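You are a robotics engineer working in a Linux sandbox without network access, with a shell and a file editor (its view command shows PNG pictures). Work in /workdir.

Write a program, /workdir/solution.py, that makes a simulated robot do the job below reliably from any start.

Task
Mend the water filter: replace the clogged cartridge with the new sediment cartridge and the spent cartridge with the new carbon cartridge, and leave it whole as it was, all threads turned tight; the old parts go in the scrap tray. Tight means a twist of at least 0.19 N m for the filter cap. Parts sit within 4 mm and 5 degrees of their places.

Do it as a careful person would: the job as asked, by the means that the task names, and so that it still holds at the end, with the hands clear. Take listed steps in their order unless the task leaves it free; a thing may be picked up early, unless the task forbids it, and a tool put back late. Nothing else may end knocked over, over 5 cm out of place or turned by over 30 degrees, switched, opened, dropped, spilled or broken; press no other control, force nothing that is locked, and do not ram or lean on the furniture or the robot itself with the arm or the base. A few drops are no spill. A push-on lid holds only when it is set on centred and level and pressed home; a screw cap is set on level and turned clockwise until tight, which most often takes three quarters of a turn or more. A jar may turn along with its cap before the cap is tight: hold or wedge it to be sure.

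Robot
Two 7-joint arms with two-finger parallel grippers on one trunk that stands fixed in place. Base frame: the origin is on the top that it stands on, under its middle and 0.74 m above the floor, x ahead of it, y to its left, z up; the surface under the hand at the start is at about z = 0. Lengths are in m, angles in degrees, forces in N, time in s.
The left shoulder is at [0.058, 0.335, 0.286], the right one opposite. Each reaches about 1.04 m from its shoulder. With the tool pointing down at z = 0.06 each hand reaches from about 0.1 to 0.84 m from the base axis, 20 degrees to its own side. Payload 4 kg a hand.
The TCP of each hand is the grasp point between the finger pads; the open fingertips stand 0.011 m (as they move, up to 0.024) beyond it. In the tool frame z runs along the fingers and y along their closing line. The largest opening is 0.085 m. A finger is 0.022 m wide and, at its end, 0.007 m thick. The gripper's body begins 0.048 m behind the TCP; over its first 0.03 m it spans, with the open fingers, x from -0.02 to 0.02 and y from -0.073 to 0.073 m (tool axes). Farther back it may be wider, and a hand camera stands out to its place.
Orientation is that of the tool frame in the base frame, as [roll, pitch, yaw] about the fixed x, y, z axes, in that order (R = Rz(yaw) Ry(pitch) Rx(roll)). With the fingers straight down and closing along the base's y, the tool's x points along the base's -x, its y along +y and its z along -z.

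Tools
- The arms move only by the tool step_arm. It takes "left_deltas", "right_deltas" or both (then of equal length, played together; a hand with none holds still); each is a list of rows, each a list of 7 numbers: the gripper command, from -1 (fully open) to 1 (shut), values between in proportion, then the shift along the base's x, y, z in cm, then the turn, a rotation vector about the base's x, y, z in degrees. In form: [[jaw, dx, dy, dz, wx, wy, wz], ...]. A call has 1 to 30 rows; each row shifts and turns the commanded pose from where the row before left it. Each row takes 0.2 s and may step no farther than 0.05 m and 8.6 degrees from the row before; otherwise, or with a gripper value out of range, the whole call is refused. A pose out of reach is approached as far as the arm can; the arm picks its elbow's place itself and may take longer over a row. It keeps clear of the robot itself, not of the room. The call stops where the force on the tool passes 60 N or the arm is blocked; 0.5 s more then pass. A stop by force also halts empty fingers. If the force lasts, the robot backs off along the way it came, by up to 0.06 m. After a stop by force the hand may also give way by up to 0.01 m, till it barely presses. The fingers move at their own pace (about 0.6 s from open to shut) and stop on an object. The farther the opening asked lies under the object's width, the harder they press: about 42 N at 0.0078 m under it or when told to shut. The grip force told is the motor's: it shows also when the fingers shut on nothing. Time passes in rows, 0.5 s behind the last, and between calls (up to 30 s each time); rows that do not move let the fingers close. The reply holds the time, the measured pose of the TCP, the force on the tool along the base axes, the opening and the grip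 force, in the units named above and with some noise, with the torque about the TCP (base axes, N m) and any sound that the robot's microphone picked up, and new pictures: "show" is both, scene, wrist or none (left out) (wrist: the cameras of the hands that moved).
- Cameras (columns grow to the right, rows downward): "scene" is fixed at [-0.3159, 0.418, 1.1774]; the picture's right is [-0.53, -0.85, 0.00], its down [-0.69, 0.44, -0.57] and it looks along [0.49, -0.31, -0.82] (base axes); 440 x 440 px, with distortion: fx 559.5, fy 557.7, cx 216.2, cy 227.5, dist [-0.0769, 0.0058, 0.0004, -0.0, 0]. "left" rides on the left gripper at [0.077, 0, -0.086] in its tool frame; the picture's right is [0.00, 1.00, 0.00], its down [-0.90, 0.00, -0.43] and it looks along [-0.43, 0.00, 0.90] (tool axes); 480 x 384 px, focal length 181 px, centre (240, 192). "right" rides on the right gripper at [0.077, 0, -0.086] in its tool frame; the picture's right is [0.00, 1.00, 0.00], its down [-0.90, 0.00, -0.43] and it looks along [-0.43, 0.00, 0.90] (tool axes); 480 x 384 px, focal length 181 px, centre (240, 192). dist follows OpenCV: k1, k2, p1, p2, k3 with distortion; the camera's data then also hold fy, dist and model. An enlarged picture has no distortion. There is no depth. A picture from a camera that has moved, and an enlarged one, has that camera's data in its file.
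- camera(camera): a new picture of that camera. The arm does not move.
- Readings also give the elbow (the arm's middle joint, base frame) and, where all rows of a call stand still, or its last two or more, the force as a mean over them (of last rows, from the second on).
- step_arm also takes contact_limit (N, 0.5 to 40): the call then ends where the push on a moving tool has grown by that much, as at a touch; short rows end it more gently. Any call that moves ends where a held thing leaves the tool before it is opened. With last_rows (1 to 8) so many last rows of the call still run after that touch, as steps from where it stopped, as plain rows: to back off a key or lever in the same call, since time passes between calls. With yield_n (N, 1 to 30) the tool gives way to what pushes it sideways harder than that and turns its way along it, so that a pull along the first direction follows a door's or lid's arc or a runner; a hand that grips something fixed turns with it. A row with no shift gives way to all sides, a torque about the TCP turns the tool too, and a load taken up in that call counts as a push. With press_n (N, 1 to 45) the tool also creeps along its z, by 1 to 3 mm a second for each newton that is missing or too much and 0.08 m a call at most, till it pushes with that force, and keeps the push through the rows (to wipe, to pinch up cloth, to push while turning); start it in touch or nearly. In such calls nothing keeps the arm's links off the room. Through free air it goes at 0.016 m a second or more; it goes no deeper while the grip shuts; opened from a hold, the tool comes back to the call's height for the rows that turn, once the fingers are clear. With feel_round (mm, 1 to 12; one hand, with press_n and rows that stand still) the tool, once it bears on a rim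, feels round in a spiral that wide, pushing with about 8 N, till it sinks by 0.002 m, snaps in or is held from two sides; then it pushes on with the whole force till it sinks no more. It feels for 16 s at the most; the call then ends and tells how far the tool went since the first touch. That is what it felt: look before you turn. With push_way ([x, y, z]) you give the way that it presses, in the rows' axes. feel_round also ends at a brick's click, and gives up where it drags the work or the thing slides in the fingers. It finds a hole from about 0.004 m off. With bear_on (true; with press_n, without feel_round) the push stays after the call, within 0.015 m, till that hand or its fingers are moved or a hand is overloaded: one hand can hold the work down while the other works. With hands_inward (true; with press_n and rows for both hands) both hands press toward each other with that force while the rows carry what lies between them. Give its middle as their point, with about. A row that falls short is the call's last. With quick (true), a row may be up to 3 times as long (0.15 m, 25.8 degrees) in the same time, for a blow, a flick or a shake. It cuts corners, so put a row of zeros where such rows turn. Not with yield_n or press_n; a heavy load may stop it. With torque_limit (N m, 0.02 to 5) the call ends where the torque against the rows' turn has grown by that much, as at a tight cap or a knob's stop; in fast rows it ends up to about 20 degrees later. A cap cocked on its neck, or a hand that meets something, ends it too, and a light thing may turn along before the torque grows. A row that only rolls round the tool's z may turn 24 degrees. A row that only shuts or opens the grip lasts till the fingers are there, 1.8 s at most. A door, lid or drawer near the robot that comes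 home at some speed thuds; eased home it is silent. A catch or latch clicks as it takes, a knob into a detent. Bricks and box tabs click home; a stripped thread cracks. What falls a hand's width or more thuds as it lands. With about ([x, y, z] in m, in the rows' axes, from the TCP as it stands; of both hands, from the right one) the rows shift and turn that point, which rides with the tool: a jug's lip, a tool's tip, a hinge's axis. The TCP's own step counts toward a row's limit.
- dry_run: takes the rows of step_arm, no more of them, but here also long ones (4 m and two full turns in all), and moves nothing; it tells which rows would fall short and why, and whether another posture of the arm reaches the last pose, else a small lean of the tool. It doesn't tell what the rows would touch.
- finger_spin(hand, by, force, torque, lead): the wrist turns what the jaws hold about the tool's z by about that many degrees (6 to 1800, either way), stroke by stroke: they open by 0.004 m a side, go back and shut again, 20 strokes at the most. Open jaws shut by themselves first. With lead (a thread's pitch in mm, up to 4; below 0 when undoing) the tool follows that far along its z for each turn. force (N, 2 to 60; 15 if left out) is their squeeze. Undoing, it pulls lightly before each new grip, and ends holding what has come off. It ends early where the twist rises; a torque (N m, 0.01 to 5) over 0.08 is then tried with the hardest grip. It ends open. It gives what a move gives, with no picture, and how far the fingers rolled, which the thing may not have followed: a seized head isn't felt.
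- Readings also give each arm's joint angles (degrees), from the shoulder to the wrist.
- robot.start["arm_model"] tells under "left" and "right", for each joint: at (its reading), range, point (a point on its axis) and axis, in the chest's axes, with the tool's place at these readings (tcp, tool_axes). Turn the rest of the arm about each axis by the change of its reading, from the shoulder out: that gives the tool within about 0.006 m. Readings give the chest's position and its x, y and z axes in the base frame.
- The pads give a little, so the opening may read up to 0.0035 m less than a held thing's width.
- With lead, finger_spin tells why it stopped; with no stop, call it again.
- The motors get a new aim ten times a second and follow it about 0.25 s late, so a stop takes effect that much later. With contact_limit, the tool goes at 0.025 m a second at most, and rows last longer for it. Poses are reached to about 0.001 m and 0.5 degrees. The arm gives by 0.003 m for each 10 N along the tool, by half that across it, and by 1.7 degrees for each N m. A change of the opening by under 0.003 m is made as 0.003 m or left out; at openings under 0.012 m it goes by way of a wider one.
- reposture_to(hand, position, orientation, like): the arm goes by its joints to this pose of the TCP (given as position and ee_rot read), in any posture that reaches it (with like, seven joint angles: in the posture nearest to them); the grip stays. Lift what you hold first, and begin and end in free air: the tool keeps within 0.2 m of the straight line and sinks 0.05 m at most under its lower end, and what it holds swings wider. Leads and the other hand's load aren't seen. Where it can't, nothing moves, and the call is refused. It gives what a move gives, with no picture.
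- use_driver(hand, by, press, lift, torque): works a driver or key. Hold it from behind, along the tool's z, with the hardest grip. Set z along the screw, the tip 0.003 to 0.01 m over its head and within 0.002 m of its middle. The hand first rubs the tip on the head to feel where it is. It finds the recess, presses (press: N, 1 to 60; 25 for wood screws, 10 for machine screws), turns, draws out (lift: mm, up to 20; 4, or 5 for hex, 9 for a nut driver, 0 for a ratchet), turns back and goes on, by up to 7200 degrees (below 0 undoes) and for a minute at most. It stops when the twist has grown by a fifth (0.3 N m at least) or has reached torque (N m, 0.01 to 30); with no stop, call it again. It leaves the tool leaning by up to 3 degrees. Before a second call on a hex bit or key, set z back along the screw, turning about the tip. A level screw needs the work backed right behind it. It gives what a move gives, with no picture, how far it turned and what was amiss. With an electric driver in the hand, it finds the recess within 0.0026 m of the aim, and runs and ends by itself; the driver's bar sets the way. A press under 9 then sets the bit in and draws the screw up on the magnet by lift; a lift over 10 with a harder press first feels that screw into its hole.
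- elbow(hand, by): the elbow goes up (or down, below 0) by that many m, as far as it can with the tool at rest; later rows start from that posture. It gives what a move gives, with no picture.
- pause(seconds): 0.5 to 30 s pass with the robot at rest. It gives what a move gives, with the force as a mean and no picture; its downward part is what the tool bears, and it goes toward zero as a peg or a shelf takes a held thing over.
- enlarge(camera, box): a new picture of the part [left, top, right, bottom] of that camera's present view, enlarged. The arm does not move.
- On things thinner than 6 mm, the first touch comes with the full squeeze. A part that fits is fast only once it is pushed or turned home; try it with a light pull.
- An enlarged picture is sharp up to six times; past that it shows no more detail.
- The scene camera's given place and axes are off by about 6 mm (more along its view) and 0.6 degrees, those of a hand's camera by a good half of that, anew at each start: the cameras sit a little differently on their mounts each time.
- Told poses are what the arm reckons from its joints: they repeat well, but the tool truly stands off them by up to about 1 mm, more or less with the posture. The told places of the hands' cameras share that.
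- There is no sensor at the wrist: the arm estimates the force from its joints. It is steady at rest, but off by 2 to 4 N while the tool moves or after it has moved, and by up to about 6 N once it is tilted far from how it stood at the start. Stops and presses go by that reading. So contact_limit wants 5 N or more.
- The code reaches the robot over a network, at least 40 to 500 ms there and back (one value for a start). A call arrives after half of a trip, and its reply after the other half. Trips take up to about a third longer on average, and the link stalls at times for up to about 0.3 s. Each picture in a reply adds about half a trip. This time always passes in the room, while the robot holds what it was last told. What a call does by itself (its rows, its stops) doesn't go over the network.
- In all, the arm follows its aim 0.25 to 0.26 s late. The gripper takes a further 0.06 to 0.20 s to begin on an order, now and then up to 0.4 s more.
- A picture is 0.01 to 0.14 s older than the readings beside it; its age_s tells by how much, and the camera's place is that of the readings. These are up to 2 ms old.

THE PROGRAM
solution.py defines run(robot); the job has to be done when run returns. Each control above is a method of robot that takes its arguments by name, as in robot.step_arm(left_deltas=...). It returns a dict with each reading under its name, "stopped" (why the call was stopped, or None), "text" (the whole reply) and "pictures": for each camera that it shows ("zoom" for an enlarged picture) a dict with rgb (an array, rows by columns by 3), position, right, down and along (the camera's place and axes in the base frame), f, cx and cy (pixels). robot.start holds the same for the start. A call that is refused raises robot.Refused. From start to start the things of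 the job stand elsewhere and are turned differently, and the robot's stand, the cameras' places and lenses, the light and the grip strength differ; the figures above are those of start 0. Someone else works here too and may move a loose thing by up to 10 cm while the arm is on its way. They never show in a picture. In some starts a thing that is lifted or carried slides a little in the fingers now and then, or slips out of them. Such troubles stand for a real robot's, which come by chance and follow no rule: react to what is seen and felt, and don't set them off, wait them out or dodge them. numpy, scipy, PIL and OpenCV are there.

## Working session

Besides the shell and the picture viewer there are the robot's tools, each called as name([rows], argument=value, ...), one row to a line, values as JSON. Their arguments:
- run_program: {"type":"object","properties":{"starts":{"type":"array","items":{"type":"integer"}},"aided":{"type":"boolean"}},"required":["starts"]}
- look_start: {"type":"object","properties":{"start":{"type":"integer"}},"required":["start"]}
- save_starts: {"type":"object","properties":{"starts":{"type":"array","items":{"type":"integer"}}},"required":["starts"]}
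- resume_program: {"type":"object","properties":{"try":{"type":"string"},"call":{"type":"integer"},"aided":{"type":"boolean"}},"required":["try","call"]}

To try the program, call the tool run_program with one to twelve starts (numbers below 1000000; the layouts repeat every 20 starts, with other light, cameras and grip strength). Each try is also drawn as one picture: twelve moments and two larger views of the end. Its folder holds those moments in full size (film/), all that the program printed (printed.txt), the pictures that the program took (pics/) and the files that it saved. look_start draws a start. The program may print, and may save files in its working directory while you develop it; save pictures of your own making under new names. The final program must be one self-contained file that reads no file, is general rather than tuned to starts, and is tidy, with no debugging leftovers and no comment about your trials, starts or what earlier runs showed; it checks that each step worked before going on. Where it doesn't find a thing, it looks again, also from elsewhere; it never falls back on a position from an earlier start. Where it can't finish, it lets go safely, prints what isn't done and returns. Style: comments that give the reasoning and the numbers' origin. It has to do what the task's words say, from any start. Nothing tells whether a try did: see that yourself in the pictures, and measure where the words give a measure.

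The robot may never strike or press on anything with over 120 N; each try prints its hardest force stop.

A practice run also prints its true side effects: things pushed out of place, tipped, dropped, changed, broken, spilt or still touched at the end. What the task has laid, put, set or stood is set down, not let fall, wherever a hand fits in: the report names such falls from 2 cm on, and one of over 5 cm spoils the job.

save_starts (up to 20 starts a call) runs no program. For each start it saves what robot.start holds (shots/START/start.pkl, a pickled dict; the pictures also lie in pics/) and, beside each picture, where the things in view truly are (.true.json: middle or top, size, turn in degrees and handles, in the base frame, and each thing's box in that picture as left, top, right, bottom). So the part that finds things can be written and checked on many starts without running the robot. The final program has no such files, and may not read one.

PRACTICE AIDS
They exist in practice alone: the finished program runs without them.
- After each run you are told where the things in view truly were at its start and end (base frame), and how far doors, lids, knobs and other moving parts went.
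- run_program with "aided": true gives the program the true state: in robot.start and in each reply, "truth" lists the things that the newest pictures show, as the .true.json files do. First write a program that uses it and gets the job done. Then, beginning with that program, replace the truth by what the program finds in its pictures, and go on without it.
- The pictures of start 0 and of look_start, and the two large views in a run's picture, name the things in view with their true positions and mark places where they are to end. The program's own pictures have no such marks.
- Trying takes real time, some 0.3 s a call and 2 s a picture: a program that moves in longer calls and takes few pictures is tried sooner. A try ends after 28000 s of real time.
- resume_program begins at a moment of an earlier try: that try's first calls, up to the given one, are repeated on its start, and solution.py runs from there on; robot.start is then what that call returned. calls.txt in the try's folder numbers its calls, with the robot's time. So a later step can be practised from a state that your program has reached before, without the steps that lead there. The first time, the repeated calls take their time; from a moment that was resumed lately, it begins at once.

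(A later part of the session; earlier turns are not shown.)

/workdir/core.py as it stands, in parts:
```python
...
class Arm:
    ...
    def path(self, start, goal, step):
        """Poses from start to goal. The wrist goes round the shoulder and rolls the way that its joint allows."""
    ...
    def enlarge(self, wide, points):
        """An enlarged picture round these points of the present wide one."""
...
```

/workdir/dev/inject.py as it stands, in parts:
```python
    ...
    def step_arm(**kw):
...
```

```bash
cd /workdir && grep -n "did not stay where" -B45 -A12 solution.py | sed -n 1,150p; sed -n 1,110p runs/036_start108/calls.txt | cut -c1-60 | tr '\n' ';'; echo; ls runs/036_start108/pics | grep png | awk -F_ '$1<140' | tr '\n' ' '
```

```text
1354-        later.centre, later.axis = pose.position + pose.axes @ arm.grip[0], pose.axes @ arm.grip[1]
1355-        way = tilt and self.choose(self.grasps(later), arm.held)
1356-        return not tilt or way and tilt_left(later, way.pose.axes) < tilt
1357-
1358-    def carry(self, arm, centres):
1359-        """Brings the held part over the first of these places for its middle that the hand can get at, and 35 mm
1360-        back from there, so that it does not hide the place from the camera. Returns the place."""
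1361-        poses = (arm.placing(centre, arm.heading(centre) + by) for centre, by in product(centres, TURNS))
1362-        way = self.choose((Way(arm, pose, just_clear(arm.held)) for pose in poses
1363-                           if arm.reaches(pose) and self.can_be_righted(arm, pose)), arm.held, loaded=True)
1364-        if not way:
1365-            raise Trouble(f'there is no place for the {arm.held.name}')
1366-        position, axes = way.pose
1367-        back = -0.035 * np.cross(UP, axes[:, 1])
1368-        hover = Pose(at_height(position + back, carrying_height(arm.held)), axes)
1369-        self.travel(arm, hover if arm.reaches(hover) else level_with(way.pose, hover.position[2]))
1370-        return position + axes @ arm.grip[0]
1371-
1372-    @staticmethod
1373-    def lower(arm, centre, clear, slack):
1374-        """Lowers the held part till it touches, slowly from `clear` over its place. Tells whether it has come to rest
1375-        there, less than `slack` too high."""
1376-        pose = arm.placing(centre, yaw_and_lean(arm.aim.axes)[0])
1377-        arm.move(level_with(pose, arm.aim.position[2]))
1378-        arm.move(raised(pose, clear))
1379-        touched = arm.feel(-clear - 0.008, step=0.005 if clear > 0.1 else 0.003)
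1380-        return touched and arm.held.centre[2] < centre[2] + slack
1381-
1382-    @staticmethod
1383-    def withdraw(arm):
1384-        """Opens the fingers no more than they need, till they are over the things."""
1385-        if not arm.asked_opening:
1386-            arm.open_to(arm.opening + 0.015)
1387-        arm.move(level_with(arm.aim, max(arm.aim.position[2], carrying_height(None))))
1388-        arm.open_to(WIDE_OPEN)
1389-
1390-    def release(self, arm, height, housing=None):
1391-        """Lets go of a part that rests with its middle at this height, and sees from above that it has stayed."""
1392-        part, arm.held = arm.held, None
1393-        part.centre = place = at_height(part.centre, height)
1394-        part.settle(place, part.axis)
1395-        part.housing, part.measured = housing, False
1396-        self.withdraw(arm)
1397-        self.find(part)
1398-        if np.linalg.norm(part.centre - place) > 0.02:
1399:            raise Trouble(f'the {part.name} did not stay where it was put')
1400-
1401-    def set_down(self, arm, places, ground):
1402-        """Puts the held part on the first of places() that is still free when it is seen from above."""
1403-        part = arm.held
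1404-        for _ in range(4):
1405-            up = (part.radius if abs(resting(arm.grip[1])[0]) == 90 else part.half) * UP
1406-            centre = self.carry(arm, places() + up)
1407-            wide = self.look(arm)
1408-            wide.cover(part.columns(), 0.004)
1409-            share, seen = wide.share((ground,), disc(centre - up, part.radius + 0.012))
1410-            if (share > 0.8 or seen < 0.2) and np.any(apart(places(), centre) < 0.012):
1411-                self.check_grip(arm, wide)
1 7.0 s step_arm;2 7.8 s step_arm;3 9.2 s reposture_to;4 10.9 s step_arm;5 11.0 s camera;6 11.2 s enlarge;7 15.5 s step_arm;8 16.6 s step_arm;9 16.7 s camera;10 17.0 s enlarge;11 18.9 s step_arm;12 22.6 s step_arm;13 23.8 s step_arm;14 23.9 s camera;15 24.0 s enlarge;16 25.9 s step_arm;17 29.8 s step_arm;18 31.9 s reposture_to;19 35.9 s step_arm;20 36.0 s camera;21 36.2 s enlarge;22 40.9 s step_arm;23 42.0 s step_arm;24 42.1 s camera;25 42.3 s enlarge;26 44.1 s step_arm;27 47.9 s step_arm;28 49.1 s step_arm;29 49.1 s camera;30 49.4 s enlarge;31 51.1 s step_arm;32 55.3 s step_arm;33 55.3 s camera;34 55.5 s enlarge;35 58.8 s step_arm;36 58.9 s camera;37 59.1 s enlarge;38 65.9 s step_arm;39 66.8 s step_arm;40 66.9 s camera;41 67.1 s enlarge;42 68.2 s step_arm;43 69.2 s step_arm;44 72.1 s step_arm;45 72.1 s camera;46 72.3 s enlarge;47 74.2 s step_arm;48 78.4 s step_arm;49 80.0 s step_arm;50 84.0 s step_arm;51 85.7 s step_arm;52 89.5 s step_arm;53 90.9 s step_arm;54 94.9 s step_arm;55 96.5 s step_arm;56 100.4 s step_arm;57 102.0 s step_arm;58 105.9 s step_arm;59 107.6 s step_arm;60 111.4 s step_arm;61 112.5 s step_arm;62 114.3 s step_arm;63 115.3 s step_arm;64 119.1 s step_arm;65 119.1 s camera;66 119.5 s enlarge;67 121.9 s step_arm;68 123.8 s step_arm;69 127.0 s step_arm;70 128.0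 s step_arm;71 130.1 s step_arm;72 131.1 s step_arm;73 132.0 s step_arm;74 132.1 s camera;75 132.3 s enlarge;76 139.8 s step_arm;77 140.8 s step_arm;78 140.8 s camera;79 141.0 s enlarge;80 142.1 s step_arm;81 143.0 s step_arm;82 146.0 s step_arm;83 146.0 s camera;84 146.2 s enlarge;85 148.3 s step_arm;86 153.2 s step_arm;87 154.8 s step_arm;88 159.3 s step_arm;89 160.8 s step_arm;90 165.2 s step_arm;91 167.0 s step_arm;92 171.4 s step_arm;93 173.1 s step_arm;94 177.7 s step_arm;95 179.0 s step_arm;96 183.4 s step_arm;97 185.1 s step_arm;98 189.5 s step_arm;99 190.4 s step_arm;100 192.2 s step_arm;101 193.3 s step_arm;102 198.3 s step_arm;103 198.3 s camera;104 198.7 s enlarge;105 201.4 s step_arm;106 203.5 s step_arm;107 206.7 s step_arm;108 207.8 s step_arm;109 210.2 s step_arm;110 211.3 s step_arm;
000_left.png 000_right.png 000_scene.png 006_right.png 007_zoom.png 011_right.png 012_zoom.png 017_right.png 018_zoom.png 025_left.png 026_zoom.png 030_left.png 031_zoom.png 036_left.png 037_zoom.png 041_left.png 042_zoom.png 044_left.png 045_zoom.png 049_left.png 050_zoom.png 055_left.png 056_zoom.png 083_left.png 084_zoom.png 093_left.png 094_zoom.png 098_left.png 099_zoom.png 103_left.png 104_zoom.png 128_left.png 129_zoom.png 138_left.png 139_zoom.png 
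```

```bash
cd /workdir && cat runs/036_start109/printed.txt; grep -n "met something" -B50 -A25 solution.py | sed -n 1,140p
```

```text
Trying to screw on the first cap: the fingers met something on their way to the first cap.
The filter is mended.
658-        def last_roll(yaw_change):
659-            rolls = np.unwrap([self.posture(pose)[2] for pose in poses(yaw_change, 16)], period=360)
660-            return abs(rolls[-1] + 360 * round((self.wrist_roll - rolls[0]) / 360))
661-
662-        change = wrapped(last_yaw - yaw)
663-        if abs(change) > 10 or apart(*(end.position for end in ends)) > 0.05:
664-            change = min((change, change - 360, change + 360), key=last_roll)
665-        fine = np.array(self.rows(list(poses(change, 18))))
666-        shift, angle = (np.linalg.norm(values, axis=1).max() for values in (fine[:, 1:4] / 100, fine[:, 4:]))
667-        return list(poses(change, max(1, int(np.ceil(18 * max(shift / step, angle / 8))))))     # a row may turn 8.6
668-
669-    # Moving
670-
671-    def rows(self, poses):
672-        jaw = 1 - 2 * self.asked_opening / WIDE_OPEN
673-        return [[jaw, *(100 * (to.position - at.position)).tolist(),
674-                 *Rotation.from_matrix(to.axes @ at.axes.T).as_rotvec(degrees=True).tolist()]
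675-                for at, to in zip(poses, poses[1:])]
676-
677-    def follow(self, poses, **options):
678-        """Goes from the first pose, which is the aim, through the others. Returns why it was stopped, or None."""
679-        self.parked = False
680-        for first in range(0, len(poses) - 1, 30):
681-            piece = poses[first:first + 31]
682-            reply = self.robot.step_arm(**{self.side + '_deltas': self.rows(piece)}, **options)
683-            self.aim = piece[-1]
684-            self.note(reply)
685-            stopped = reply['stopped']
686-            if stopped and 'on the row' not in stopped:
687-                self.aim = self.pose
688-            elif stopped or 'press_n' in options:
689-                # A touch and a press change only the height; the arm gives 0.3 mm for each newton.
690-                height = self.pose.position[2] - 0.0003 * options.get('press_n', 0)
691-                self.aim = level_with(self.aim, height)
692-            if stopped:
693-                return stopped
694-        return None
695-
696-    def arrived(self, goal):
697-        return (np.linalg.norm(self.pose.position - goal.position) < 0.004
698-                and np.linalg.norm(self.pose.axes - goal.axes) < 0.05)      # about 2 degrees
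699-
700-    def move(self, goal, step=0.03):
701-        """Through free air. Neither a row that falls short nor a push under 60 N stops a call, so both are checked."""
702-        if np.abs(self.aim.position - goal.position).max() < 3e-4 and np.abs(self.aim.axes - goal.axes).max() < 3e-3:
703-            return
704-        for _ in range(2):
705-            poses = self.path(self.aim, goal, step)
706-            stopped = self.follow(poses + poses[-1:])       # a row at rest lets it settle
707-            if stopped or self.force > 13:      # in free air the estimate is off by 10 N at the most
708:                raise Trouble(f'the {self.side} arm has met something')
709-            # In free air the reading is the aim but for the joints' friction, which is under a millimetre.
710-            if np.linalg.norm(self.pose.position - goal.position) < 0.0015 and self.arrived(goal):
711-                return
712-            self.aim = self.pose
713-        if not self.arrived(goal):
714-            raise Trouble(f'the {self.side} arm did not reach its goal')
715-
716-    def feel(self, distance, limit=6, step=0.004):
717-        """Goes slowly up or down till it is held back. Tells whether it was. A limit under 5 N trips by itself."""
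718-        goal = raised(self.aim, distance)
719-        count = int(np.ceil(abs(distance) / step))
720-        stopped = self.follow([raised(self.aim, by) for by in np.linspace(0, distance, count + 1)], contact_limit=limit)
721-        if not stopped and not self.arrived(goal):
722-            self.aim = self.pose
723-            raise Trouble(f'the {self.side} arm did not reach its goal')
724-        return bool(stopped)
725-
726-    def tug(self):
727-        """Tells whether what it holds is fast to the filter, by a pull under the 15 N that would lift that."""
728-        return self.feel(0.006, limit=12, step=0.003)
729-
730-    def roll(self, angle, rise=0.0, **options):
731-        """Turns the upright tool anticlockwise as seen from above. A row may roll 24 degrees."""
732-        count = int(np.ceil(abs(angle) / 23.5))
733-        return self.follow([Pose(self.aim.position + share * rise * UP, turn(share * angle * UP) @ self.aim.axes)
--
1219-
1220-    def sight_mouth(self, arm, number, wide):
1221-        mouth = ring(at_height(self.bench.housing(number), NECK_TOP), UP, COLLAR_RADIUS + 0.016, 12)[0]
1222-        if not self.bench.measure_mouth(number, arm.enlarge(wide, mouth), arm.held):
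1223-            self.bench.filter.lost = True
1224-            raise Trouble('the housing is not where it was')
1225-
1226-    # Taking
1227-
1228-    def grasps(self, part, destinations=()):
1229-        """The ways to take a part, the best first. A lean is worse than any turn of the wrist; worse still is an arm
1230-        that has to hand the part on, and worst a grasp that cannot set it upright."""
1231-        ways = []
1232-        for arm in self.arms:
1233-            heading = arm.heading(part.centre)
1234-            effort = sum(self.effort(arm, place) for place in [part.centre, *destinations[:1]])
1235-            effort += 450 * (not serves(arm, destinations))
1236-            turns = wrapped(bearing(part.axis) - heading + np.array([0, 180])) if part.lying else TURNS
1237-            for by, lean in product(turns, LEANS):
1238-                pose = grasp_pose(part, tool_axes(heading + by, lean))
1239-                cost = effort + abs(by) + 10 * abs(lean) + 12 * tilt_left(part, pose.axes)
1240-                ways += [(cost, Way(arm, pose, WIDE_OPEN)), (cost + 140, Way(arm, pose, just_clear(part)))]
1241-        ways = [way for _, way in sorted(ways, key=lambda pair: pair[0])]
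1242-        if part.lying and not self.choose(ways, part, least=0.003):
1243-            steep = [way for way in ways if way.opening == WIDE_OPEN and way.pose.axes[2, 2] < -0.95]
1244-            ways += [other for way in steep for other in cramped(way, part)]
1245-        return ways
1246-
1247-    def hover(self, part, ways=None):
1248-        """Brings a hand over the part, turned as it will take it, and measures the part. Returns the way chosen."""
1249-        way = self.choose(ways or self.grasps(part), part)
1250-        if not way:
1251-            part.doubt()
1252-            raise Trouble(f'no hand can get at the {part.name}')
1253-        # At 0.19 the fingers are over anything that stands on the table.
1254-        self.travel(way.arm, level_with(way.pose, max(way.pose.position[2] + 0.06, 0.19)))
1255-        self.sight(way.arm, part)
1256-        return way
1257-
1258-    def reach_for(self, part, ways):
1259-        """Brings open fingers round the part. Returns the arm."""
1260-        expected = copy(part)
1261-        arm, (position, axes), opening = self.hover(part, ways)
1262-        grasp = moved(grasp_pose(part, axes), position - grasp_pose(expected, axes).position)
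1263-        arm.open_to(opening)
1264-        arm.move(level_with(grasp, arm.aim.position[2]))
1265-        # It feels its way for as long as a finger may land on the part.
1266-        arm.move(raised(grasp, 0.06))
1267-        if arm.feel(-0.06, step=0.005):
1268-            part.doubt()
1269:            raise Trouble(f'the fingers met something on their way to the {part.name}')
1270-        # It may have been moved meanwhile. Between wide open fingers it shows well enough to measure it again.
1271-        if part.upright and opening == WIDE_OPEN:
1272-            self.sight(arm, part)
1273-            grasp = grasp_pose(part, grasp.axes)
1274-            if apart(grasp.position, arm.aim.position) > 0.008:
1275-                raise Trouble(f'the {part.name} is not where it was')
1276-            arm.move(grasp)
1277-        return arm
1278-
1279-    @staticmethod
1280-    def squeeze(arm, part):
1281-        arm.open_to(0)
```

```bash
cd /workdir && ls runs/036_start108/pics | grep png | awk -F_ '$1>100 && $1<175' | tr '\n' ' '; sed -n 111,125p runs/036_start108/calls.txt | tr '\n' ';'; python3 -c "
from PIL import Image, ImageDraw
import glob,os
fs=[f for f in sorted(glob.glob('runs/036_start108/pics/*.png')) if 100<int(os.path.basename(f)[:3])<160][:8]
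W=480;H=384
o=Image.new('RGB',(W*4,H*2))
for i,f in enumerate(fs):
    m=Image.open(f).convert('RGB'); m.thumbnail((W,H)); ImageDraw.Draw(m).text((4,4),os.path.basename(f),fill='yellow'); o.paste(m,((i%4)*W,(i//4)*H))
o.save('dev/m108c.png')
"; ls runs/036_start109/pics | grep png | tr '\n' ' '; grep -n finger_spin runs/036_start109/calls.txt
```

```text
103_left.png 104_zoom.png 128_left.png 129_zoom.png 138_left.png 139_zoom.png 149_right.png 150_zoom.png 151_right.png 155_right.png 156_zoom.png 157_right.png 161_right.png 162_zoom.png 166_right.png 167_zoom.png 173_right.png 174_zoom.png 111 212.3 s step_arm;112 212.3 s camera;113 212.6 s enlarge;114 215.5 s step_arm;115 220.5 s step_arm;116 221.5 s step_arm;117 225.8 s reposture_to;118 230.7 s step_arm;119 231.7 s step_arm;120 232.7 s step_arm;121 232.7 s camera;122 232.9 s enlarge;123 233.2 s camera;124 234.2 s step_arm;125 235.5 s step_arm;000_left.png 000_right.png 000_scene.png 006_right.png 007_zoom.png 012_right.png 013_zoom.png 018_right.png 019_zoom.png 027_left.png 028_zoom.png 032_left.png 033_zoom.png 039_left.png 040_zoom.png 044_left.png 045_zoom.png 047_left.png 048_zoom.png 060_left.png 061_zoom.png 066_left.png 067_zoom.png 092_left.png 093_zoom.png 106_left.png 107_zoom.png 111_left.png 112_zoom.png 116_left.png 117_zoom.png 141_left.png 142_zoom.png 151_left.png 152_zoom.png 156_left.png 157_zoom.png 158_left.png 166_right.png 167_zoom.png 168_right.png 172_right.png 173_zoom.png 178_right.png 179_zoom.png 184_right.png 185_zoom.png 194_right.png 195_zoom.png 198_right.png 199_zoom.png 203_right.png 204_zoom.png 209_right.png 210_zoom.png 219_right.png 220_zoom.png 225_left.png 226_zoom.png 232_left.png 233_zoom.png 237_left.png 238_zoom.png 239_zoom.png 248_left.png 249_zoom.png 252_left.png 253_zoom.png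 258_left.png 259_zoom.png 265_left.png 266_zoom.png 267_zoom.png 275_left.png 276_zoom.png 280_left.png 281_zoom.png 288_left.png 289_zoom.png 292_left.png 293_zoom.png 297_left.png 298_zoom.png 304_left.png 305_zoom.png 306_zoom.png 314_left.png 315_zoom.png 319_left.png 320_zoom.png 324_left.png 325_zoom.png 345_left.png 346_zoom.png 350_left.png 351_zoom.png 356_left.png 357_zoom.png 362_left.png 363_zoom.png 364_zoom.png 373_left.png 374_zoom.png 379_left.png 380_zoom.png 383_left.png 384_zoom.png 404_left.png 405_zoom.png 410_right.png 411_zoom.png 413_right.png 414_zoom.png 299:299 528.7 s finger_spin
354:354 646.8 s finger_spin
```

View /workdir/dev/m108c.png

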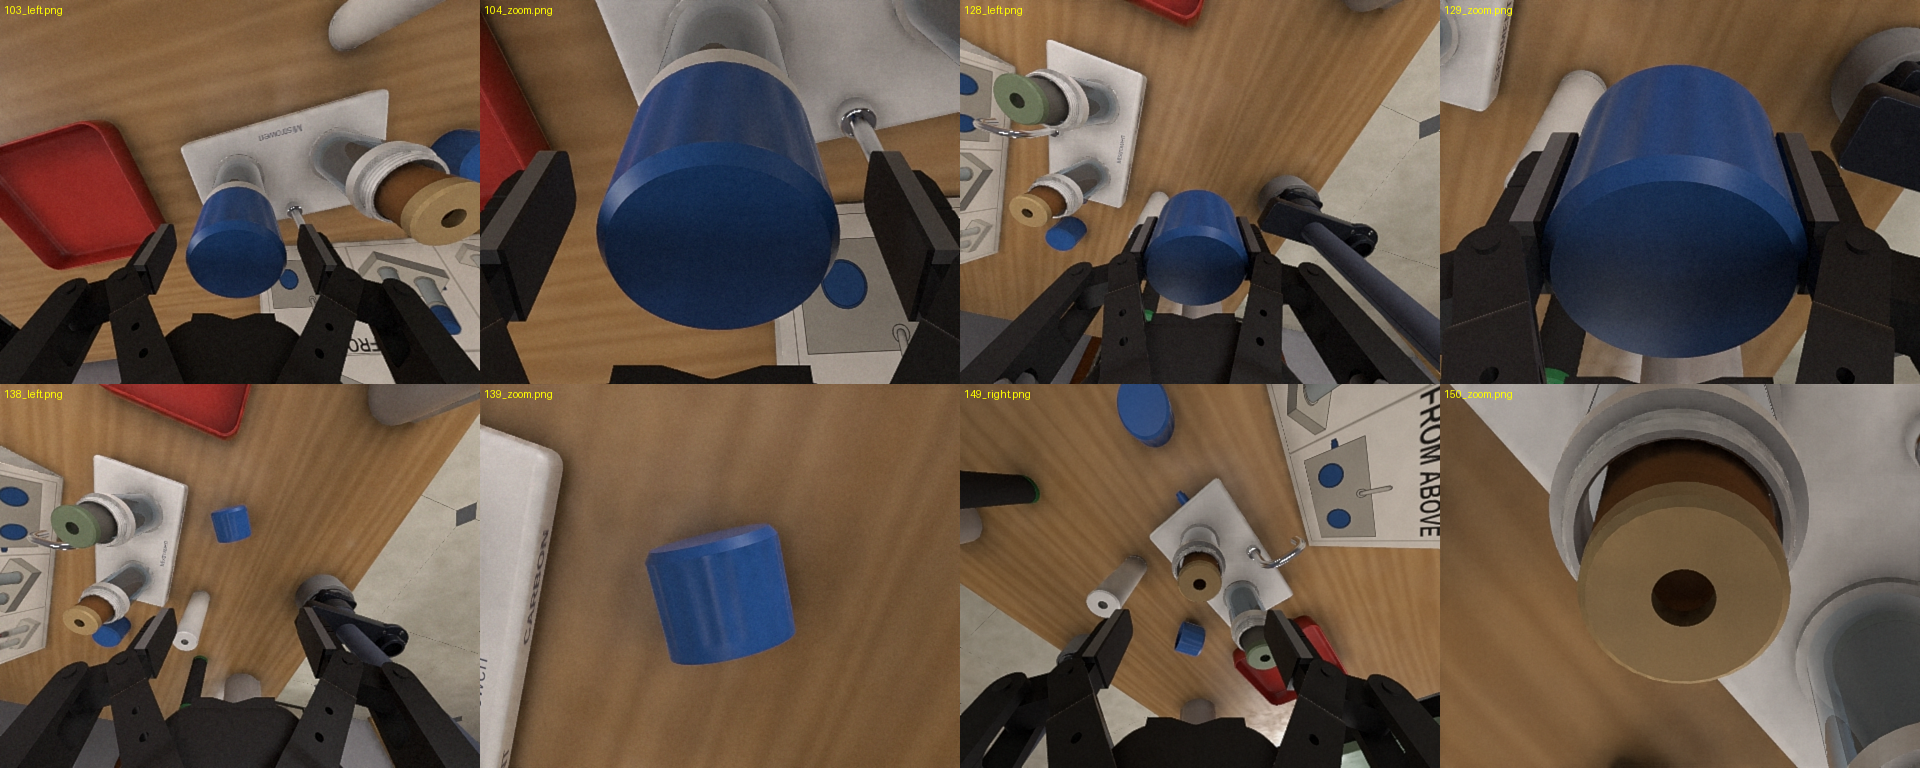

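```bash
cd /workdir && sed -n 1411,1430p solution.py; cat > solution.py <<'EOF'
def run(robot):
    s = robot.start
    print({k: s[k] for k in s if k.startswith('left_') or k == 'stopped'})
    print(s.get('text'))
    r = robot.camera(camera='left')
    print([(t.get('name'), t.get('middle'), t.get('size')) for t in r.get('truth', [])] if r.get('truth') else r.keys())
    r = robot.enlarge(camera='left', box=[140, 140, 340, 340])
    r = robot.camera(camera='scene')
    print(r.get('truth'))
EOF
```

```text
                self.check_grip(arm, wide)
                # It may yet slide in the fingers, by 25 mm at the most. What holds it up sooner is not the ground.
                if self.lower(arm, centre, 0.03, 0.027):
                    self.release(arm, centre[2])
                    return
            self.troubled += self.chosen
        raise Trouble(f'there is no free place for the {part.name}')

    def set_aside(self, arm, destinations=None):
        """On the table, best where an arm can take it on to a destination. If none is given, that is where it is."""
        destinations = [arm.aim.position] if destinations is None else destinations
        takers = [other for other in self.arms if serves(other, destinations)] or self.arms

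        def places():
            free = self.bench.free_places(arm.held, destinations[0])
            return free[np.argsort([not any(serves(it, [place]) for it in takers) for place in free], kind='stable')]
        self.set_down(arm, places, 'wood')

    def seat(self, part, number):
        """Puts a cartridge into a housing or a cap onto it."""
```

resume_program(try="036_start108", call=107, aided=true)

```text
start 108: the program ran to its end; ended at 207 s after 3 calls; force stops 0; side effects: filter cap b is still touched; picture: runs/038_start108/film.png
truly, at the start (base frame, m): sediment cartridge middle [0.235, 0.088, 0.063], turned 22.0 degrees; carbon cartridge middle [0.191, 0.275, 0.063], turned -90.0 degrees; filter cap middle [0.355, 0.058, 0.146], turned -90.0 degrees; filter cap middle [0.355, -0.058, 0.146], turned -90.0 degrees; clogged cartridge middle [0.355, 0.058, 0.101], turned -90.0 degrees; spent cartridge middle [0.355, -0.058, 0.101], turned -90.0 degrees; scrap tray top [0.345, -0.29, 0.004], turned -90.0 degrees; water filter middle [0.383, 0.009, 0.068], turned -90.0 degrees; leaflet middle [0.625, 0.13, 0.133], turned -100.0 degrees; scrap tray middle [0.345, -0.29, 0.018], turned -90.0 degrees
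truly, at the end (base frame, m): sediment cartridge middle [0.235, 0.088, 0.063], turned 22.0 degrees; carbon cartridge middle [0.191, 0.275, 0.063], turned -90.0 degrees; filter cap middle [0.399, 0.22, 0.023], turned -155.0 degrees; filter cap middle [0.199, -0.061, 0.023], turned 165.0 degrees; clogged cartridge middle [0.355, 0.058, 0.101], turned -89.0 degrees; spent cartridge middle [0.358, -0.058, 0.101], turned -90.0 degrees; scrap tray top [0.345, -0.29, 0.004], turned -90.0 degrees; water filter middle [0.383, 0.009, 0.068], turned -89.0 degrees; scrap tray middle [0.345, -0.29, 0.018], turned -90.0 degrees
_wrist_force: [1.3, 0.3, 0.1]
left_ft_torque: [-0.05, 0.1, 0.07]
left_opening: 0.0568
left_grasp_force: 38.0
left_joint angles: [91.7, 42.4, 31.3, 113.4, -38.0, 34.6, 36.1]
left_elbow: [0.0579, 0.044, 0.5939]
right_position: [0.3041, -0.65, 0.3797]
right_ee_rot: [-179.9, 0.1, -51.9]
right_wrist_force: [0.7, 0.5, -0.8]
right_ft_torque: [-0.2, 0.26, -0.1]
right_opening: 0.0852
right_grasp_force: 0.2
right_joint angles: [-52.0, 12.1, 1.2, 79.3, -0.4, 88.6, 1.3]
right_elbow: [0.11, -0.4029, 0.6971]
left joints allow a turn about the tool's z of: [240.0, -90.0]
chest position: [-0.0, 0.0, 0.2858]
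chest axes: [[1.0, 0.0, 0.0], [0.0, 1.0, 0.0], [0.0, 0.0, 1.0]]
stopped in row 13 (left hand): the force on the tool changed by as much as was asked; the commanded pose now lies on the row's line, as far along as the tool got
[('sediment cartridge', None, [0.039, 0.039, 0.125]), ('carbon cartridge', None, [0.039, 0.039, 0.125]), ('filter cap', None, [0.058, 0.058, 0.046]), ('filter cap', None, [0.058, 0.058, 0.046]), ('clogged cartridge', None, [0.039, 0.039, 0.125]), ('spent cartridge', None, [0.039, 0.039, 0.125]), ('scrap tray', None, [0.194, 0.184]), ('water filter', None, [0.248, 0.167, 0.135]), ('scrap tray', None, [0.2, 0.19, 0.035])]
[{'name': 'sediment cartridge', 'centre': [0.235, 0.088, 0.063], 'size': [0.039, 0.039, 0.125], 'yaw': 22.0, 'tilt': 0, 'foot_top_z': [0.0, 0.125]}, {'name': 'carbon cartridge', 'centre': [0.191, 0.275, 0.063], 'size': [0.039, 0.039, 0.125], 'yaw': -90.0, 'tilt': 0, 'foot_top_z': [0.0, 0.125]}, {'name': 'filter cap', 'centre': [0.399, 0.22, 0.023], 'size': [0.058, 0.058, 0.046], 'yaw': -155.0, 'tilt': 0, 'foot_top_z': [0.0, 0.046]}, {'name': 'filter cap', 'centre': [0.199, -0.061, 0.023], 'size': [0.058, 0.058, 0.046], 'yaw': 165.0, 'tilt': 0, 'foot_top_z': [0.0, 0.046]}, {'name': 'clogged cartridge', 'centre': [0.355, 0.058, 0.101], 'size': [0.039, 0.039, 0.125], 'yaw': -89.0, 'tilt': 0, 'foot_top_z': [0.038, 0.163]}, {'name': 'spent cartridge', 'centre': [0.358, -0.058, 0.101], 'size': [0.039, 0.039, 0.125], 'yaw': -90.0, 'tilt': 0, 'foot_top_z': [0.038, 0.163]}, {'name': 'scrap tray', 'top': [0.345, -0.29, 0.004], 'size': [0.194, 0.184], 'yaw': -90.0}, {'name': 'water filter', 'centre': [0.383, 0.009, 0.068], 'size': [0.248, 0.167, 0.135], 'yaw': -89.0, 'tilt': 0, 'foot_top_z': [0.0, 0.135]}, {'name': 'scrap tray', 'centre': [0.345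, -0.29, 0.018], 'size': [0.2, 0.19, 0.035], 'yaw': -90.0, 'tilt': 0, 'foot_top_z': [0.0, 0.035]}]
```

```bash
cd /workdir && cat > solution.py <<'EOF'
def run(robot):
    s = robot.start
    print({k: s[k] for k in s if k in ('left_position', 'left_ee_rot', 'left_opening', 'left_wrist_force', 'stopped')})
    r = robot.camera(camera='left')
    r = robot.enlarge(camera='left', box=[140, 140, 340, 340])
    r = robot.camera(camera='scene')
    print([(t['centre'], t['tilt']) for t in r['truth'] if t['name'] == 'filter cap'])
EOF
```

```text
(no output)
```

resume_program(try="036_start108", call=108, aided=true)

```text
start 108: the program ran to its end; ended at 208 s after 3 calls; force stops 0; side effects: none; picture: runs/039_start108/film.png
truly, at the start (base frame, m): sediment cartridge middle [0.235, 0.088, 0.063], turned 22.0 degrees; carbon cartridge middle [0.191, 0.275, 0.063], turned -90.0 degrees; filter cap middle [0.355, 0.058, 0.146], turned -90.0 degrees; filter cap middle [0.355, -0.058, 0.146], turned -90.0 degrees; clogged cartridge middle [0.355, 0.058, 0.101], turned -90.0 degrees; spent cartridge middle [0.355, -0.058, 0.101], turned -90.0 degrees; scrap tray top [0.345, -0.29, 0.004], turned -90.0 degrees; water filter middle [0.383, 0.009, 0.068], turned -90.0 degrees; leaflet middle [0.625, 0.13, 0.133], turned -100.0 degrees; scrap tray middle [0.345, -0.29, 0.018], turned -90.0 degrees
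truly, at the end (base frame, m): sediment cartridge middle [0.235, 0.088, 0.063], turned 22.0 degrees; carbon cartridge middle [0.191, 0.275, 0.063], turned -90.0 degrees; filter cap middle [0.399, 0.22, 0.023], turned -155.0 degrees; filter cap middle [0.207, -0.058, 0.027], turned 165.0 degrees; clogged cartridge middle [0.355, 0.058, 0.101], turned -89.0 degrees; spent cartridge middle [0.358, -0.058, 0.101], turned -90.0 degrees; scrap tray top [0.345, -0.29, 0.004], turned -90.0 degrees; water filter middle [0.383, 0.009, 0.068], turned -89.0 degrees; scrap tray middle [0.345, -0.29, 0.018], turned -90.0 degrees
{'stopped': None, 'left_position': [0.1998, -0.0615, 0.0241], 'left_ee_rot': [-179.8, 0.4, -70.8], 'left_wrist_force': [0.4, 0.1, 0.1], 'left_opening': 0.072}
[([0.399, 0.22, 0.023], 0), ([0.207, -0.058, 0.027], 0)]
```

resume_program(try="036_start108", call=109, aided=true)

```text
start 108: the program ran to its end; ended at 210 s after 3 calls; force stops 0; side effects: none; picture: runs/040_start108/film.png
truly, at the start (base frame, m): sediment cartridge middle [0.235, 0.088, 0.063], turned 22.0 degrees; carbon cartridge middle [0.191, 0.275, 0.063], turned -90.0 degrees; filter cap middle [0.355, 0.058, 0.146], turned -90.0 degrees; filter cap middle [0.355, -0.058, 0.146], turned -90.0 degrees; clogged cartridge middle [0.355, 0.058, 0.101], turned -90.0 degrees; spent cartridge middle [0.355, -0.058, 0.101], turned -90.0 degrees; scrap tray top [0.345, -0.29, 0.004], turned -90.0 degrees; water filter middle [0.383, 0.009, 0.068], turned -90.0 degrees; leaflet middle [0.625, 0.13, 0.133], turned -100.0 degrees; scrap tray middle [0.345, -0.29, 0.018], turned -90.0 degrees
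truly, at the end (base frame, m): sediment cartridge middle [0.235, 0.088, 0.063], turned 22.0 degrees; carbon cartridge middle [0.191, 0.275, 0.063], turned -90.0 degrees; filter cap middle [0.399, 0.22, 0.023], turned -155.0 degrees; filter cap middle [0.221, -0.086, 0.029], turned -149.0 degrees; clogged cartridge middle [0.355, 0.058, 0.101], turned -89.0 degrees; spent cartridge middle [0.358, -0.058, 0.101], turned -90.0 degrees; scrap tray top [0.345, -0.29, 0.004], turned -90.0 degrees; water filter middle [0.383, 0.009, 0.068], turned -89.0 degrees; scrap tray middle [0.345, -0.29, 0.018], turned -90.0 degrees
{'stopped': None, 'left_position': [0.2003, -0.061, 0.2406], 'left_ee_rot': [-179.8, 0.3, -70.9], 'left_wrist_force': [1.0, 0.9, 0.3], 'left_opening': 0.072}
[([0.399, 0.22, 0.023], 0), ([0.221, -0.086, 0.029], 90)]
```

```bash
cd /workdir && cp dev/final_036.py solution.py && ls runs/038_start108/pics runs/039_start108/pics | grep png | tr '\n' ' '; python3 -c "
from PIL import Image, ImageDraw
import glob,os
fs=[]
for r in ('038','039'):
    fs+=[f for f in sorted(glob.glob('runs/%s_start108/pics/*.png'%r)) if ('zoom' in f or 'left' in f) and not os.path.basename(f).startswith('000')][-2:]
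W=640;H=512
o=Image.new('RGB',(W*2,H*2))
for i,f in enumerate(fs):
    m=Image.open(f).convert('RGB'); m.thumbnail((W,H)); ImageDraw.Draw(m).text((4,4),f,fill='yellow'); o.paste(m,((i%2)*W,(i//2)*H))
o.save('dev/m108d.png')
"
```

```text
135_left.png 136_zoom.png 137_scene.png 137_left.png 138_zoom.png 139_scene.png 
```

View /workdir/dev/m108d.png

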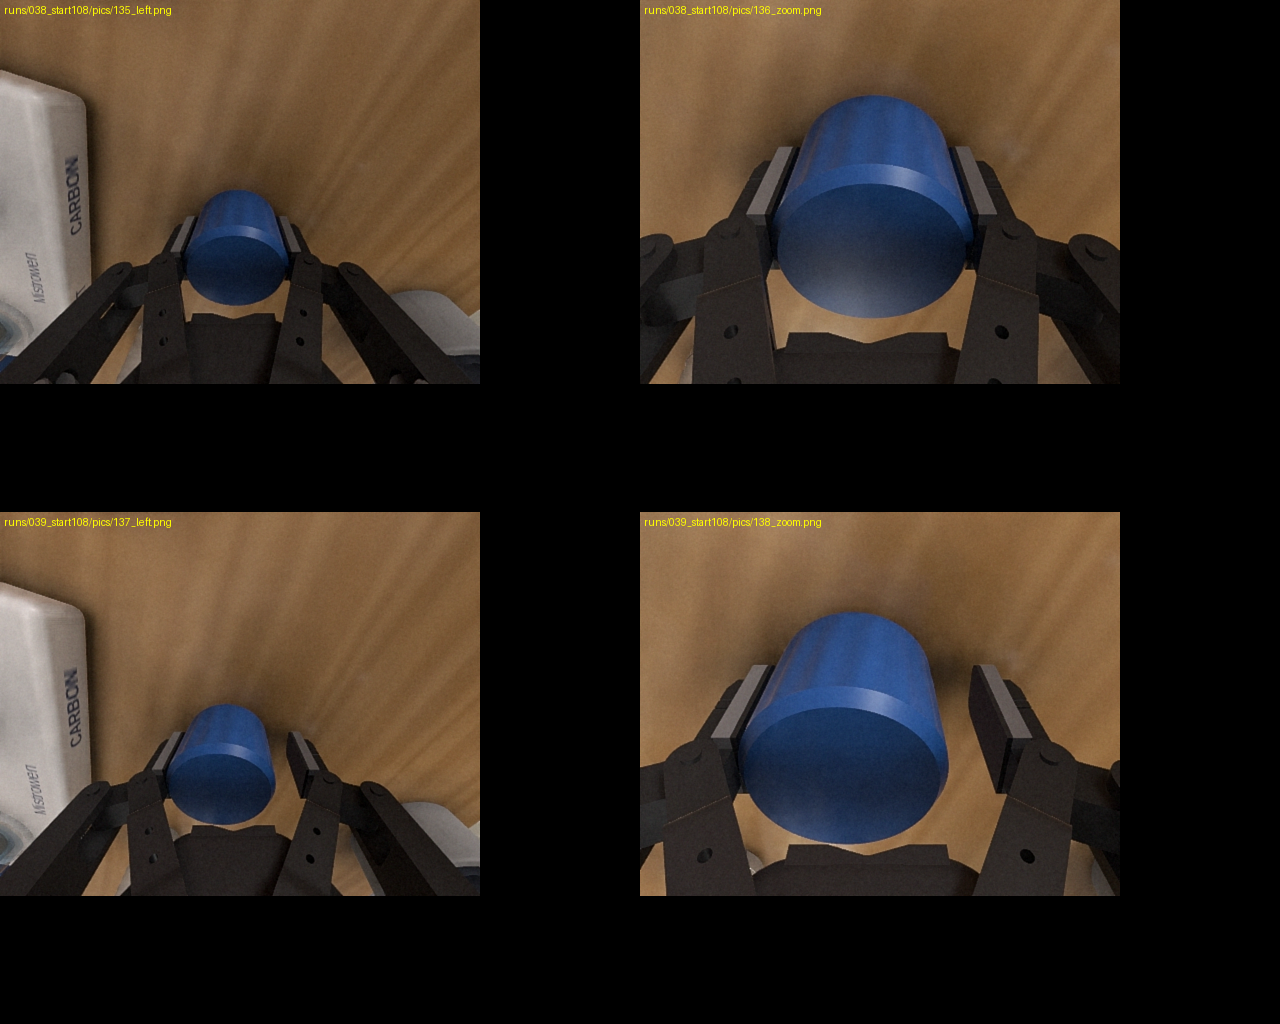

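```bash
cd /workdir && cat > solution.py <<'EOF'
def run(robot):
    def tell(tag):
        r = robot.camera(camera='left')
        print(tag, r.get('time_s'), r.get('left_position'), r.get('left_opening'), r.get('left_wrist_force'),
              [(t['centre'], t['tilt'], t['foot_top_z']) for t in r['truth'] if t['name'] == 'filter cap' and t['centre'][1] < 0])
    jaw = 1 - 2 * 0.072 / 0.085
    tell('start')
    for k in range(12):
        r = robot.step_arm(left_deltas=[[jaw, 0, 0, 0.5, 0, 0, 0]])
        print(r['time_s'], r['left_position'], [l for l in r['text'].splitlines() if 'sound' in l or 'heard' in l])
        tell(k)
EOF
```

```text
(no output)
```

resume_program(try="036_start108", call=108, aided=true)

```text
start 108: the program ran to its end; ended at 218 s after 25 calls; force stops 0; side effects: none; picture: runs/041_start108/film.png
truly, at the start (base frame, m): sediment cartridge middle [0.235, 0.088, 0.063], turned 22.0 degrees; carbon cartridge middle [0.191, 0.275, 0.063], turned -90.0 degrees; filter cap middle [0.355, 0.058, 0.146], turned -90.0 degrees; filter cap middle [0.355, -0.058, 0.146], turned -90.0 degrees; clogged cartridge middle [0.355, 0.058, 0.101], turned -90.0 degrees; spent cartridge middle [0.355, -0.058, 0.101], turned -90.0 degrees; scrap tray top [0.345, -0.29, 0.004], turned -90.0 degrees; water filter middle [0.383, 0.009, 0.068], turned -90.0 degrees; leaflet middle [0.625, 0.13, 0.133], turned -100.0 degrees; scrap tray middle [0.345, -0.29, 0.018], turned -90.0 degrees
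truly, at the end (base frame, m): sediment cartridge middle [0.235, 0.088, 0.063], turned 22.0 degrees; carbon cartridge middle [0.191, 0.275, 0.063], turned -90.0 degrees; filter cap middle [0.399, 0.22, 0.023], turned -155.0 degrees; filter cap middle [0.206, -0.057, 0.023], turned 166.0 degrees; clogged cartridge middle [0.355, 0.058, 0.101], turned -89.0 degrees; spent cartridge middle [0.358, -0.058, 0.101], turned -90.0 degrees; scrap tray top [0.345, -0.29, 0.004], turned -90.0 degrees; water filter middle [0.383, 0.009, 0.068], turned -89.0 degrees; scrap tray middle [0.345, -0.29, 0.018], turned -90.0 degrees
start None None None None [([0.207, -0.058, 0.027], 1, [0.004, 0.051])]
208.7 [0.1996, -0.0617, 0.0292] []
0 None None None None [([0.206, -0.058, 0.032], 0, [0.009, 0.055])]
209.5 [0.1994, -0.0612, 0.0339] []
1 None None None None [([0.206, -0.057, 0.023], 0, [0.0, 0.046])]
210.3 [0.1997, -0.0615, 0.0394] []
2 None None None None [([0.206, -0.057, 0.023], 0, [0.0, 0.046])]
211.2 [0.1998, -0.0609, 0.0443] []
3 None None None None [([0.206, -0.057, 0.023], 0, [0.0, 0.046])]
212.0 [0.1997, -0.0614, 0.0494] []
4 None None None None [([0.206, -0.057, 0.023], 0, [0.0, 0.046])]
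212.8 [0.1997, -0.0616, 0.0545] []
5 None None None None [([0.206, -0.057, 0.023], 0, [0.0, 0.046])]
213.6 [0.1996, -0.0611, 0.0594] []
6 None None None None [([0.206, -0.057, 0.023], 0, [0.0, 0.046])]
214.4 [0.1997, -0.0613, 0.0638] []
7 None None None None [([0.206, -0.057, 0.023], 0, [0.0, 0.046])]
215.3 [0.1999, -0.0611, 0.0693] []
8 None None None None [([0.206, -0.057, 0.023], 0, [0.0, 0.046])]
216.1 [0.2, -0.0616, 0.0746] []
9 None None None None [([0.206, -0.057, 0.023], 0, [0.0, 0.046])]
217.0 [0.2, -0.0612, 0.0791] []
10 None None None None [([0.206, -0.057, 0.023], 0, [0.0, 0.046])]
217.8 [0.1997, -0.062, 0.0844] []
11 None None None None [([0.206, -0.057, 0.023], 0, [0.0, 0.046])]
```

```bash
cd /workdir && cat > solution.py <<'EOF'
def run(robot):
    def tell(tag):
        r = robot.camera(camera='left')
        print(tag, [(t['centre'], t['tilt']) for t in r['truth'] if t['name'] == 'filter cap' and t['centre'][1] < 0])
    tell('start')
    for k in range(8):
        r = robot.pause(seconds=0.5)
        tell(r['time_s'])
EOF
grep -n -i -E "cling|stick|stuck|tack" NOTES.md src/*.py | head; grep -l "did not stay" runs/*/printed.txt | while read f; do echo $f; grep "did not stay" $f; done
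```

```text
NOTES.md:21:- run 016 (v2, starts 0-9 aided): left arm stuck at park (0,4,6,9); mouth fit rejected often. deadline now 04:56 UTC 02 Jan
src/a_vision.py:84:    return np.stack(np.meshgrid(*ranges, indexing='ij'), -1).reshape(-1, len(ranges)).astype(float)
src/a_vision.py:100:    return np.vstack([grid(span(half[0], 0.02), [-half[1], half[1]], [z]),
src/a_vision.py:185:        rims = np.hstack([columns[:, None, [0, 1, end]] + spokes for end in (3, 4)])
src/a_vision.py:205:        return np.stack([red - green, blue - green, (red + green + blue) / 3], -1)
src/a_vision.py:335:        return np.vstack([ring(self.centre + end * self.axis, self.axis, self.radius + margin, 12)[0] for end in ends])
src/a_vision.py:455:        return np.column_stack([self.placed(self.shape[:, :3] * [1, 1, 0])[:, :2], self.shape[:, 2:]])
src/a_vision.py:469:    shape = np.vstack([slab(PLATE_HALF, PLATE_TOP) + [*ahead, 0, 0], housings, tap, inlet])
src/a_vision.py:487:    inside = np.vstack([face([0.01], span(width - 0.01, 0.02)), face(depths, [0.01 - width, width - 0.01])])
src/a_vision.py:488:    outside = np.vstack([face([-0.012], span(width, 0.02)), face(depths, [-0.015 - width, width + 0.015])])
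runs/023_start11/printed.txt
 686.2 #323 Trying to lay leaflet: the sediment cartridge did not stay where it was put.
runs/029_start1/printed.txt
 338.0 #191 Trying to stand: the sediment cartridge did not stay where it was put.
runs/032_start8/printed.txt
 292.9 #161 Trying to stand: the sediment cartridge did not stay where it was put.
runs/034_start13/printed.txt
 374.9 #182 Trying to stand: the carbon cartridge did not stay where it was put.
runs/036_start108/printed.txt
Trying to take off the second cap: the second cap did not stay where it was put.
```

resume_program(try="036_start108", call=108, aided=true)

```text
start 108: the program ran to its end; ended at 217 s after 17 calls; force stops 0; side effects: none; picture: runs/042_start108/film.png
truly, at the start (base frame, m): sediment cartridge middle [0.235, 0.088, 0.063], turned 22.0 degrees; carbon cartridge middle [0.191, 0.275, 0.063], turned -90.0 degrees; filter cap middle [0.355, 0.058, 0.146], turned -90.0 degrees; filter cap middle [0.355, -0.058, 0.146], turned -90.0 degrees; clogged cartridge middle [0.355, 0.058, 0.101], turned -90.0 degrees; spent cartridge middle [0.355, -0.058, 0.101], turned -90.0 degrees; scrap tray top [0.345, -0.29, 0.004], turned -90.0 degrees; water filter middle [0.383, 0.009, 0.068], turned -90.0 degrees; leaflet middle [0.625, 0.13, 0.133], turned -100.0 degrees; scrap tray middle [0.345, -0.29, 0.018], turned -90.0 degrees
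truly, at the end (base frame, m): sediment cartridge middle [0.235, 0.088, 0.063], turned 22.0 degrees; carbon cartridge middle [0.191, 0.275, 0.063], turned -90.0 degrees; filter cap middle [0.399, 0.22, 0.023], turned -155.0 degrees; filter cap middle [0.206, -0.058, 0.023], turned 165.0 degrees; clogged cartridge middle [0.355, 0.058, 0.101], turned -89.0 degrees; spent cartridge middle [0.358, -0.058, 0.101], turned -90.0 degrees; scrap tray top [0.345, -0.29, 0.004], turned -90.0 degrees; water filter middle [0.383, 0.009, 0.068], turned -89.0 degrees; scrap tray middle [0.345, -0.29, 0.018], turned -90.0 degrees
start [([0.207, -0.058, 0.027], 1)]
209.0 [([0.206, -0.058, 0.027], 1)]
210.1 [([0.206, -0.058, 0.023], 0)]
211.2 [([0.206, -0.058, 0.023], 0)]
212.3 [([0.206, -0.058, 0.023], 0)]
213.5 [([0.206, -0.058, 0.023], 0)]
214.6 [([0.206, -0.058, 0.023], 0)]
215.7 [([0.206, -0.058, 0.023], 0)]
216.8 [([0.206, -0.058, 0.023], 0)]
```

```bash
cd /workdir && cp dev/final_036.py solution.py && sed -n 1160,1226p solution.py && sed -n 1279,1352p solution.py
```

```text
                return
            part.centre, part.housing, part.lost = last, None, True
        self.locate(part, last)
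        if not part.measured:
            self.examine(part)

    def examine(self, part):
        """Takes a close look at a part whose colours alone have been seen, or that has just been let go."""
        arms = sorted(self.arms, key=lambda arm: self.effort(arm, part.centre))
        place = at_height(part.centre, carrying_height(None))
        way = self.choose((Way(arm, Pose(place, tool_axes(arm.heading(place) + by, lean)), WIDE_OPEN)
                           for lean, arm, by in product(LEANS, arms, TURNS)), part)
        if not way:
            part.lost = True
            raise Trouble(f'no hand can get at the {part.name}')
        self.travel(way.arm, way.pose)
        if part.housing is not None:
            self.sight(way.arm, part)
            return
        wide = self.look(way.arm)
        zoom = way.arm.enlarge(wide, ring(part.centre, UP, part.half + part.radius + 0.03, 12)[0])
        self.bench.examine(part, wide, zoom)
        if part.lost:
            raise Trouble(f'the {part.name} is not where it seemed to be')

    def sight(self, arm, part, rise=0.0003):
        """Measures a part that the hand is over. Its height is known to about `rise`. Returns the height seen."""
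        expected, housed = part.centre, part.housing is not None
        wide = self.look(arm, part)
        if apart(part.centre, expected) > 0.025:
            raise Trouble('the filter is not where it was')
        quality, centre, axis = part.fit(arm.enlarge(wide, part.surround(0.018)), 0.014, rise)
        if quality < GOOD_FIT:
            if housed and part.measured:
                self.bench.filter.lost = True
            else:
                part.housing, part.lost, part.measured = None, True, False
            raise Trouble(f'the {part.name} is not where it was')
        # A cartridge has play in its housing, a cap has next to none.
        if housed and (part.is_cap or apart(centre, self.bench.housing(part.housing)) > 0.004):
            self.bench.fix_housing(part.housing, centre)
        part.settle(centre, axis)
        return centre[2]

    def check_grip(self, arm, wide):
        """Measures whether the held part has slid or swung between the pads. The jaws leave it no other way."""
        part, tool, closing = arm.held, arm.pose.position, arm.pose.axes[:, 1]
        zoom, fits = arm.enlarge(wide, part.surround(0.015)), []
        for swings, tilt in (([0], 0), (span(9, 1.5), 2)):
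            steps = offsets(np.arange(-16, 7) * 0.0015, span(0.003, 0.0015), swings)
            swung = turn(steps[:, 2:] * closing)
            centres = tool + swung @ (part.centre - tool) + steps[:, :1] * UP + steps[:, 1:2] * np.cross(UP, closing)
            fits.append(zoom.fit(part.outline, centres, swung @ part.axis, (0.002,) * 3, tilt))
        # A swing has to explain the picture clearly better, and under 2.5 mm is within what the picture can tell.
        has_swung = fits[1][0] > fits[0][0] + 0.1
        quality, centre, axis = fits[1] if has_swung else fits[0]
        if quality > GOOD_FIT and (has_swung or np.linalg.norm(centre - part.centre) > 0.0025):
            part.centre, part.axis = centre, axis
            arm.hold(part)

    def sight_mouth(self, arm, number, wide):
        mouth = ring(at_height(self.bench.housing(number), NECK_TOP), UP, COLLAR_RADIUS + 0.016, 12)[0]
        if not self.bench.measure_mouth(number, arm.enlarge(wide, mouth), arm.held):
            self.bench.filter.lost = True
            raise Trouble('the housing is not where it was')

    # Taking
    @staticmethod
    def squeeze(arm, part):
        arm.open_to(0)
        if not arm.grips(part):
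            part.doubt()
            raise Trouble(f'the fingers missed the {part.name}')

    def pick(self, part, destinations):
        self.find(part)
        arm = self.reach_for(part, self.grasps(part, destinations))
        self.squeeze(arm, part)
        housing = part.housing
        arm.hold(part)
        if housing is not None and arm.tug():
            arm.held, part.housing, part.centre = None, housing, at_height(part.centre, SEATED)
            raise Trouble(f'the {part.name} is stuck')
        arm.move(level_with(arm.aim, carrying_height(part)), step=0.025)
        return arm

    def roll_clear(self, part):
        """Rolls a lying part to where it has more room, if it can. The fingertips on it go twice as far, and it passes
        under them by as much as it rolls: up to 13 of their 22 mm of width."""
        spine = part.centre + np.outer([0, 0.7, -0.7], part.half * part.axis)
        columns, spheres = np.vstack([self.bench.columns(part), ROBOT]), np.column_stack([spine, [0] * 3])
        shift = max(offsets(span(0.013, 0.004)) * np.cross(UP, part.axis),
                    key=lambda by: gaps(spheres + [*by, 0], columns).min())
        # A lean away from the obstacle gives the wrist room; with much more of it the fingertips slide off.
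        ways = [Way(arm, Pose(point - (part.radius + FINGER_REACH) * axes[:, 2] - shift / 2, axes), 0.015)
                for axes in (tool_axes(bearing(side * shift), side * lean) for lean, side in product((0, 7), (1, -1)))
                for point, arm in product(spine, self.arms)]
        ends = (self.choose([Way(arm, moved(pose, 2 * shift), opening)], part) for arm, pose, opening in ways)
        way = shift.any() and self.choose(compress(ways, ends), part)
        if not way:
            return False
        arm, pose, opening = way
        self.travel(arm, level_with(pose, carrying_height(None)))
        arm.open_to(opening)
        arm.move(raised(pose, 0.015))
        part.doubt()
        if arm.feel(-0.025):
            arm.follow([moved(arm.aim, by * shift) for by in np.linspace(0, 2, 10)], press_n=7)
            arm.move(raised(arm.aim, 0.008), step=0.002)    # a quick lift would flick it
        self.withdraw(arm)
        return True

    def make_room(self, part):
        """Where no hand has room to take a part, it is rolled clear, or else a loose one next to it is moved away."""
        for _ in range(4):
            self.find(part)
            if self.choose(self.grasps(part), part, least=0):
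                return
            if not (part.lying and self.roll_clear(part)):
                beside = [other for other in self.bench.loose_beside(part) if self.choose(self.grasps(other), other)]
                if not beside:
                    return
                away = [part.centre + 0.25 * unit(beside[0].centre - part.centre)]
                self.set_aside(self.pick(beside[0], away), away)

    def fetch(self, part, destinations):
        """Ends with the part in a hand that can put it at one of the destinations. Where a grasp is no good for that,
        the part is put on the table, as upright as can be, and taken again."""
        for _ in range(5):
            self.make_room(part)
            arm = self.pick(part, destinations)
            tilt, lean = resting(arm.grip[1])
            if serves(arm, destinations) and tilt == 0 and abs(lean) < 35:
                return arm
            self.set_aside(arm, destinations)
        raise Trouble(f'the {part.name} cannot be brought to its place')

    # Putting

    def can_be_righted(self, arm, pose):
        """Whether the held part, put down at this pose, is upright or will be more so after the next grasp."""
```

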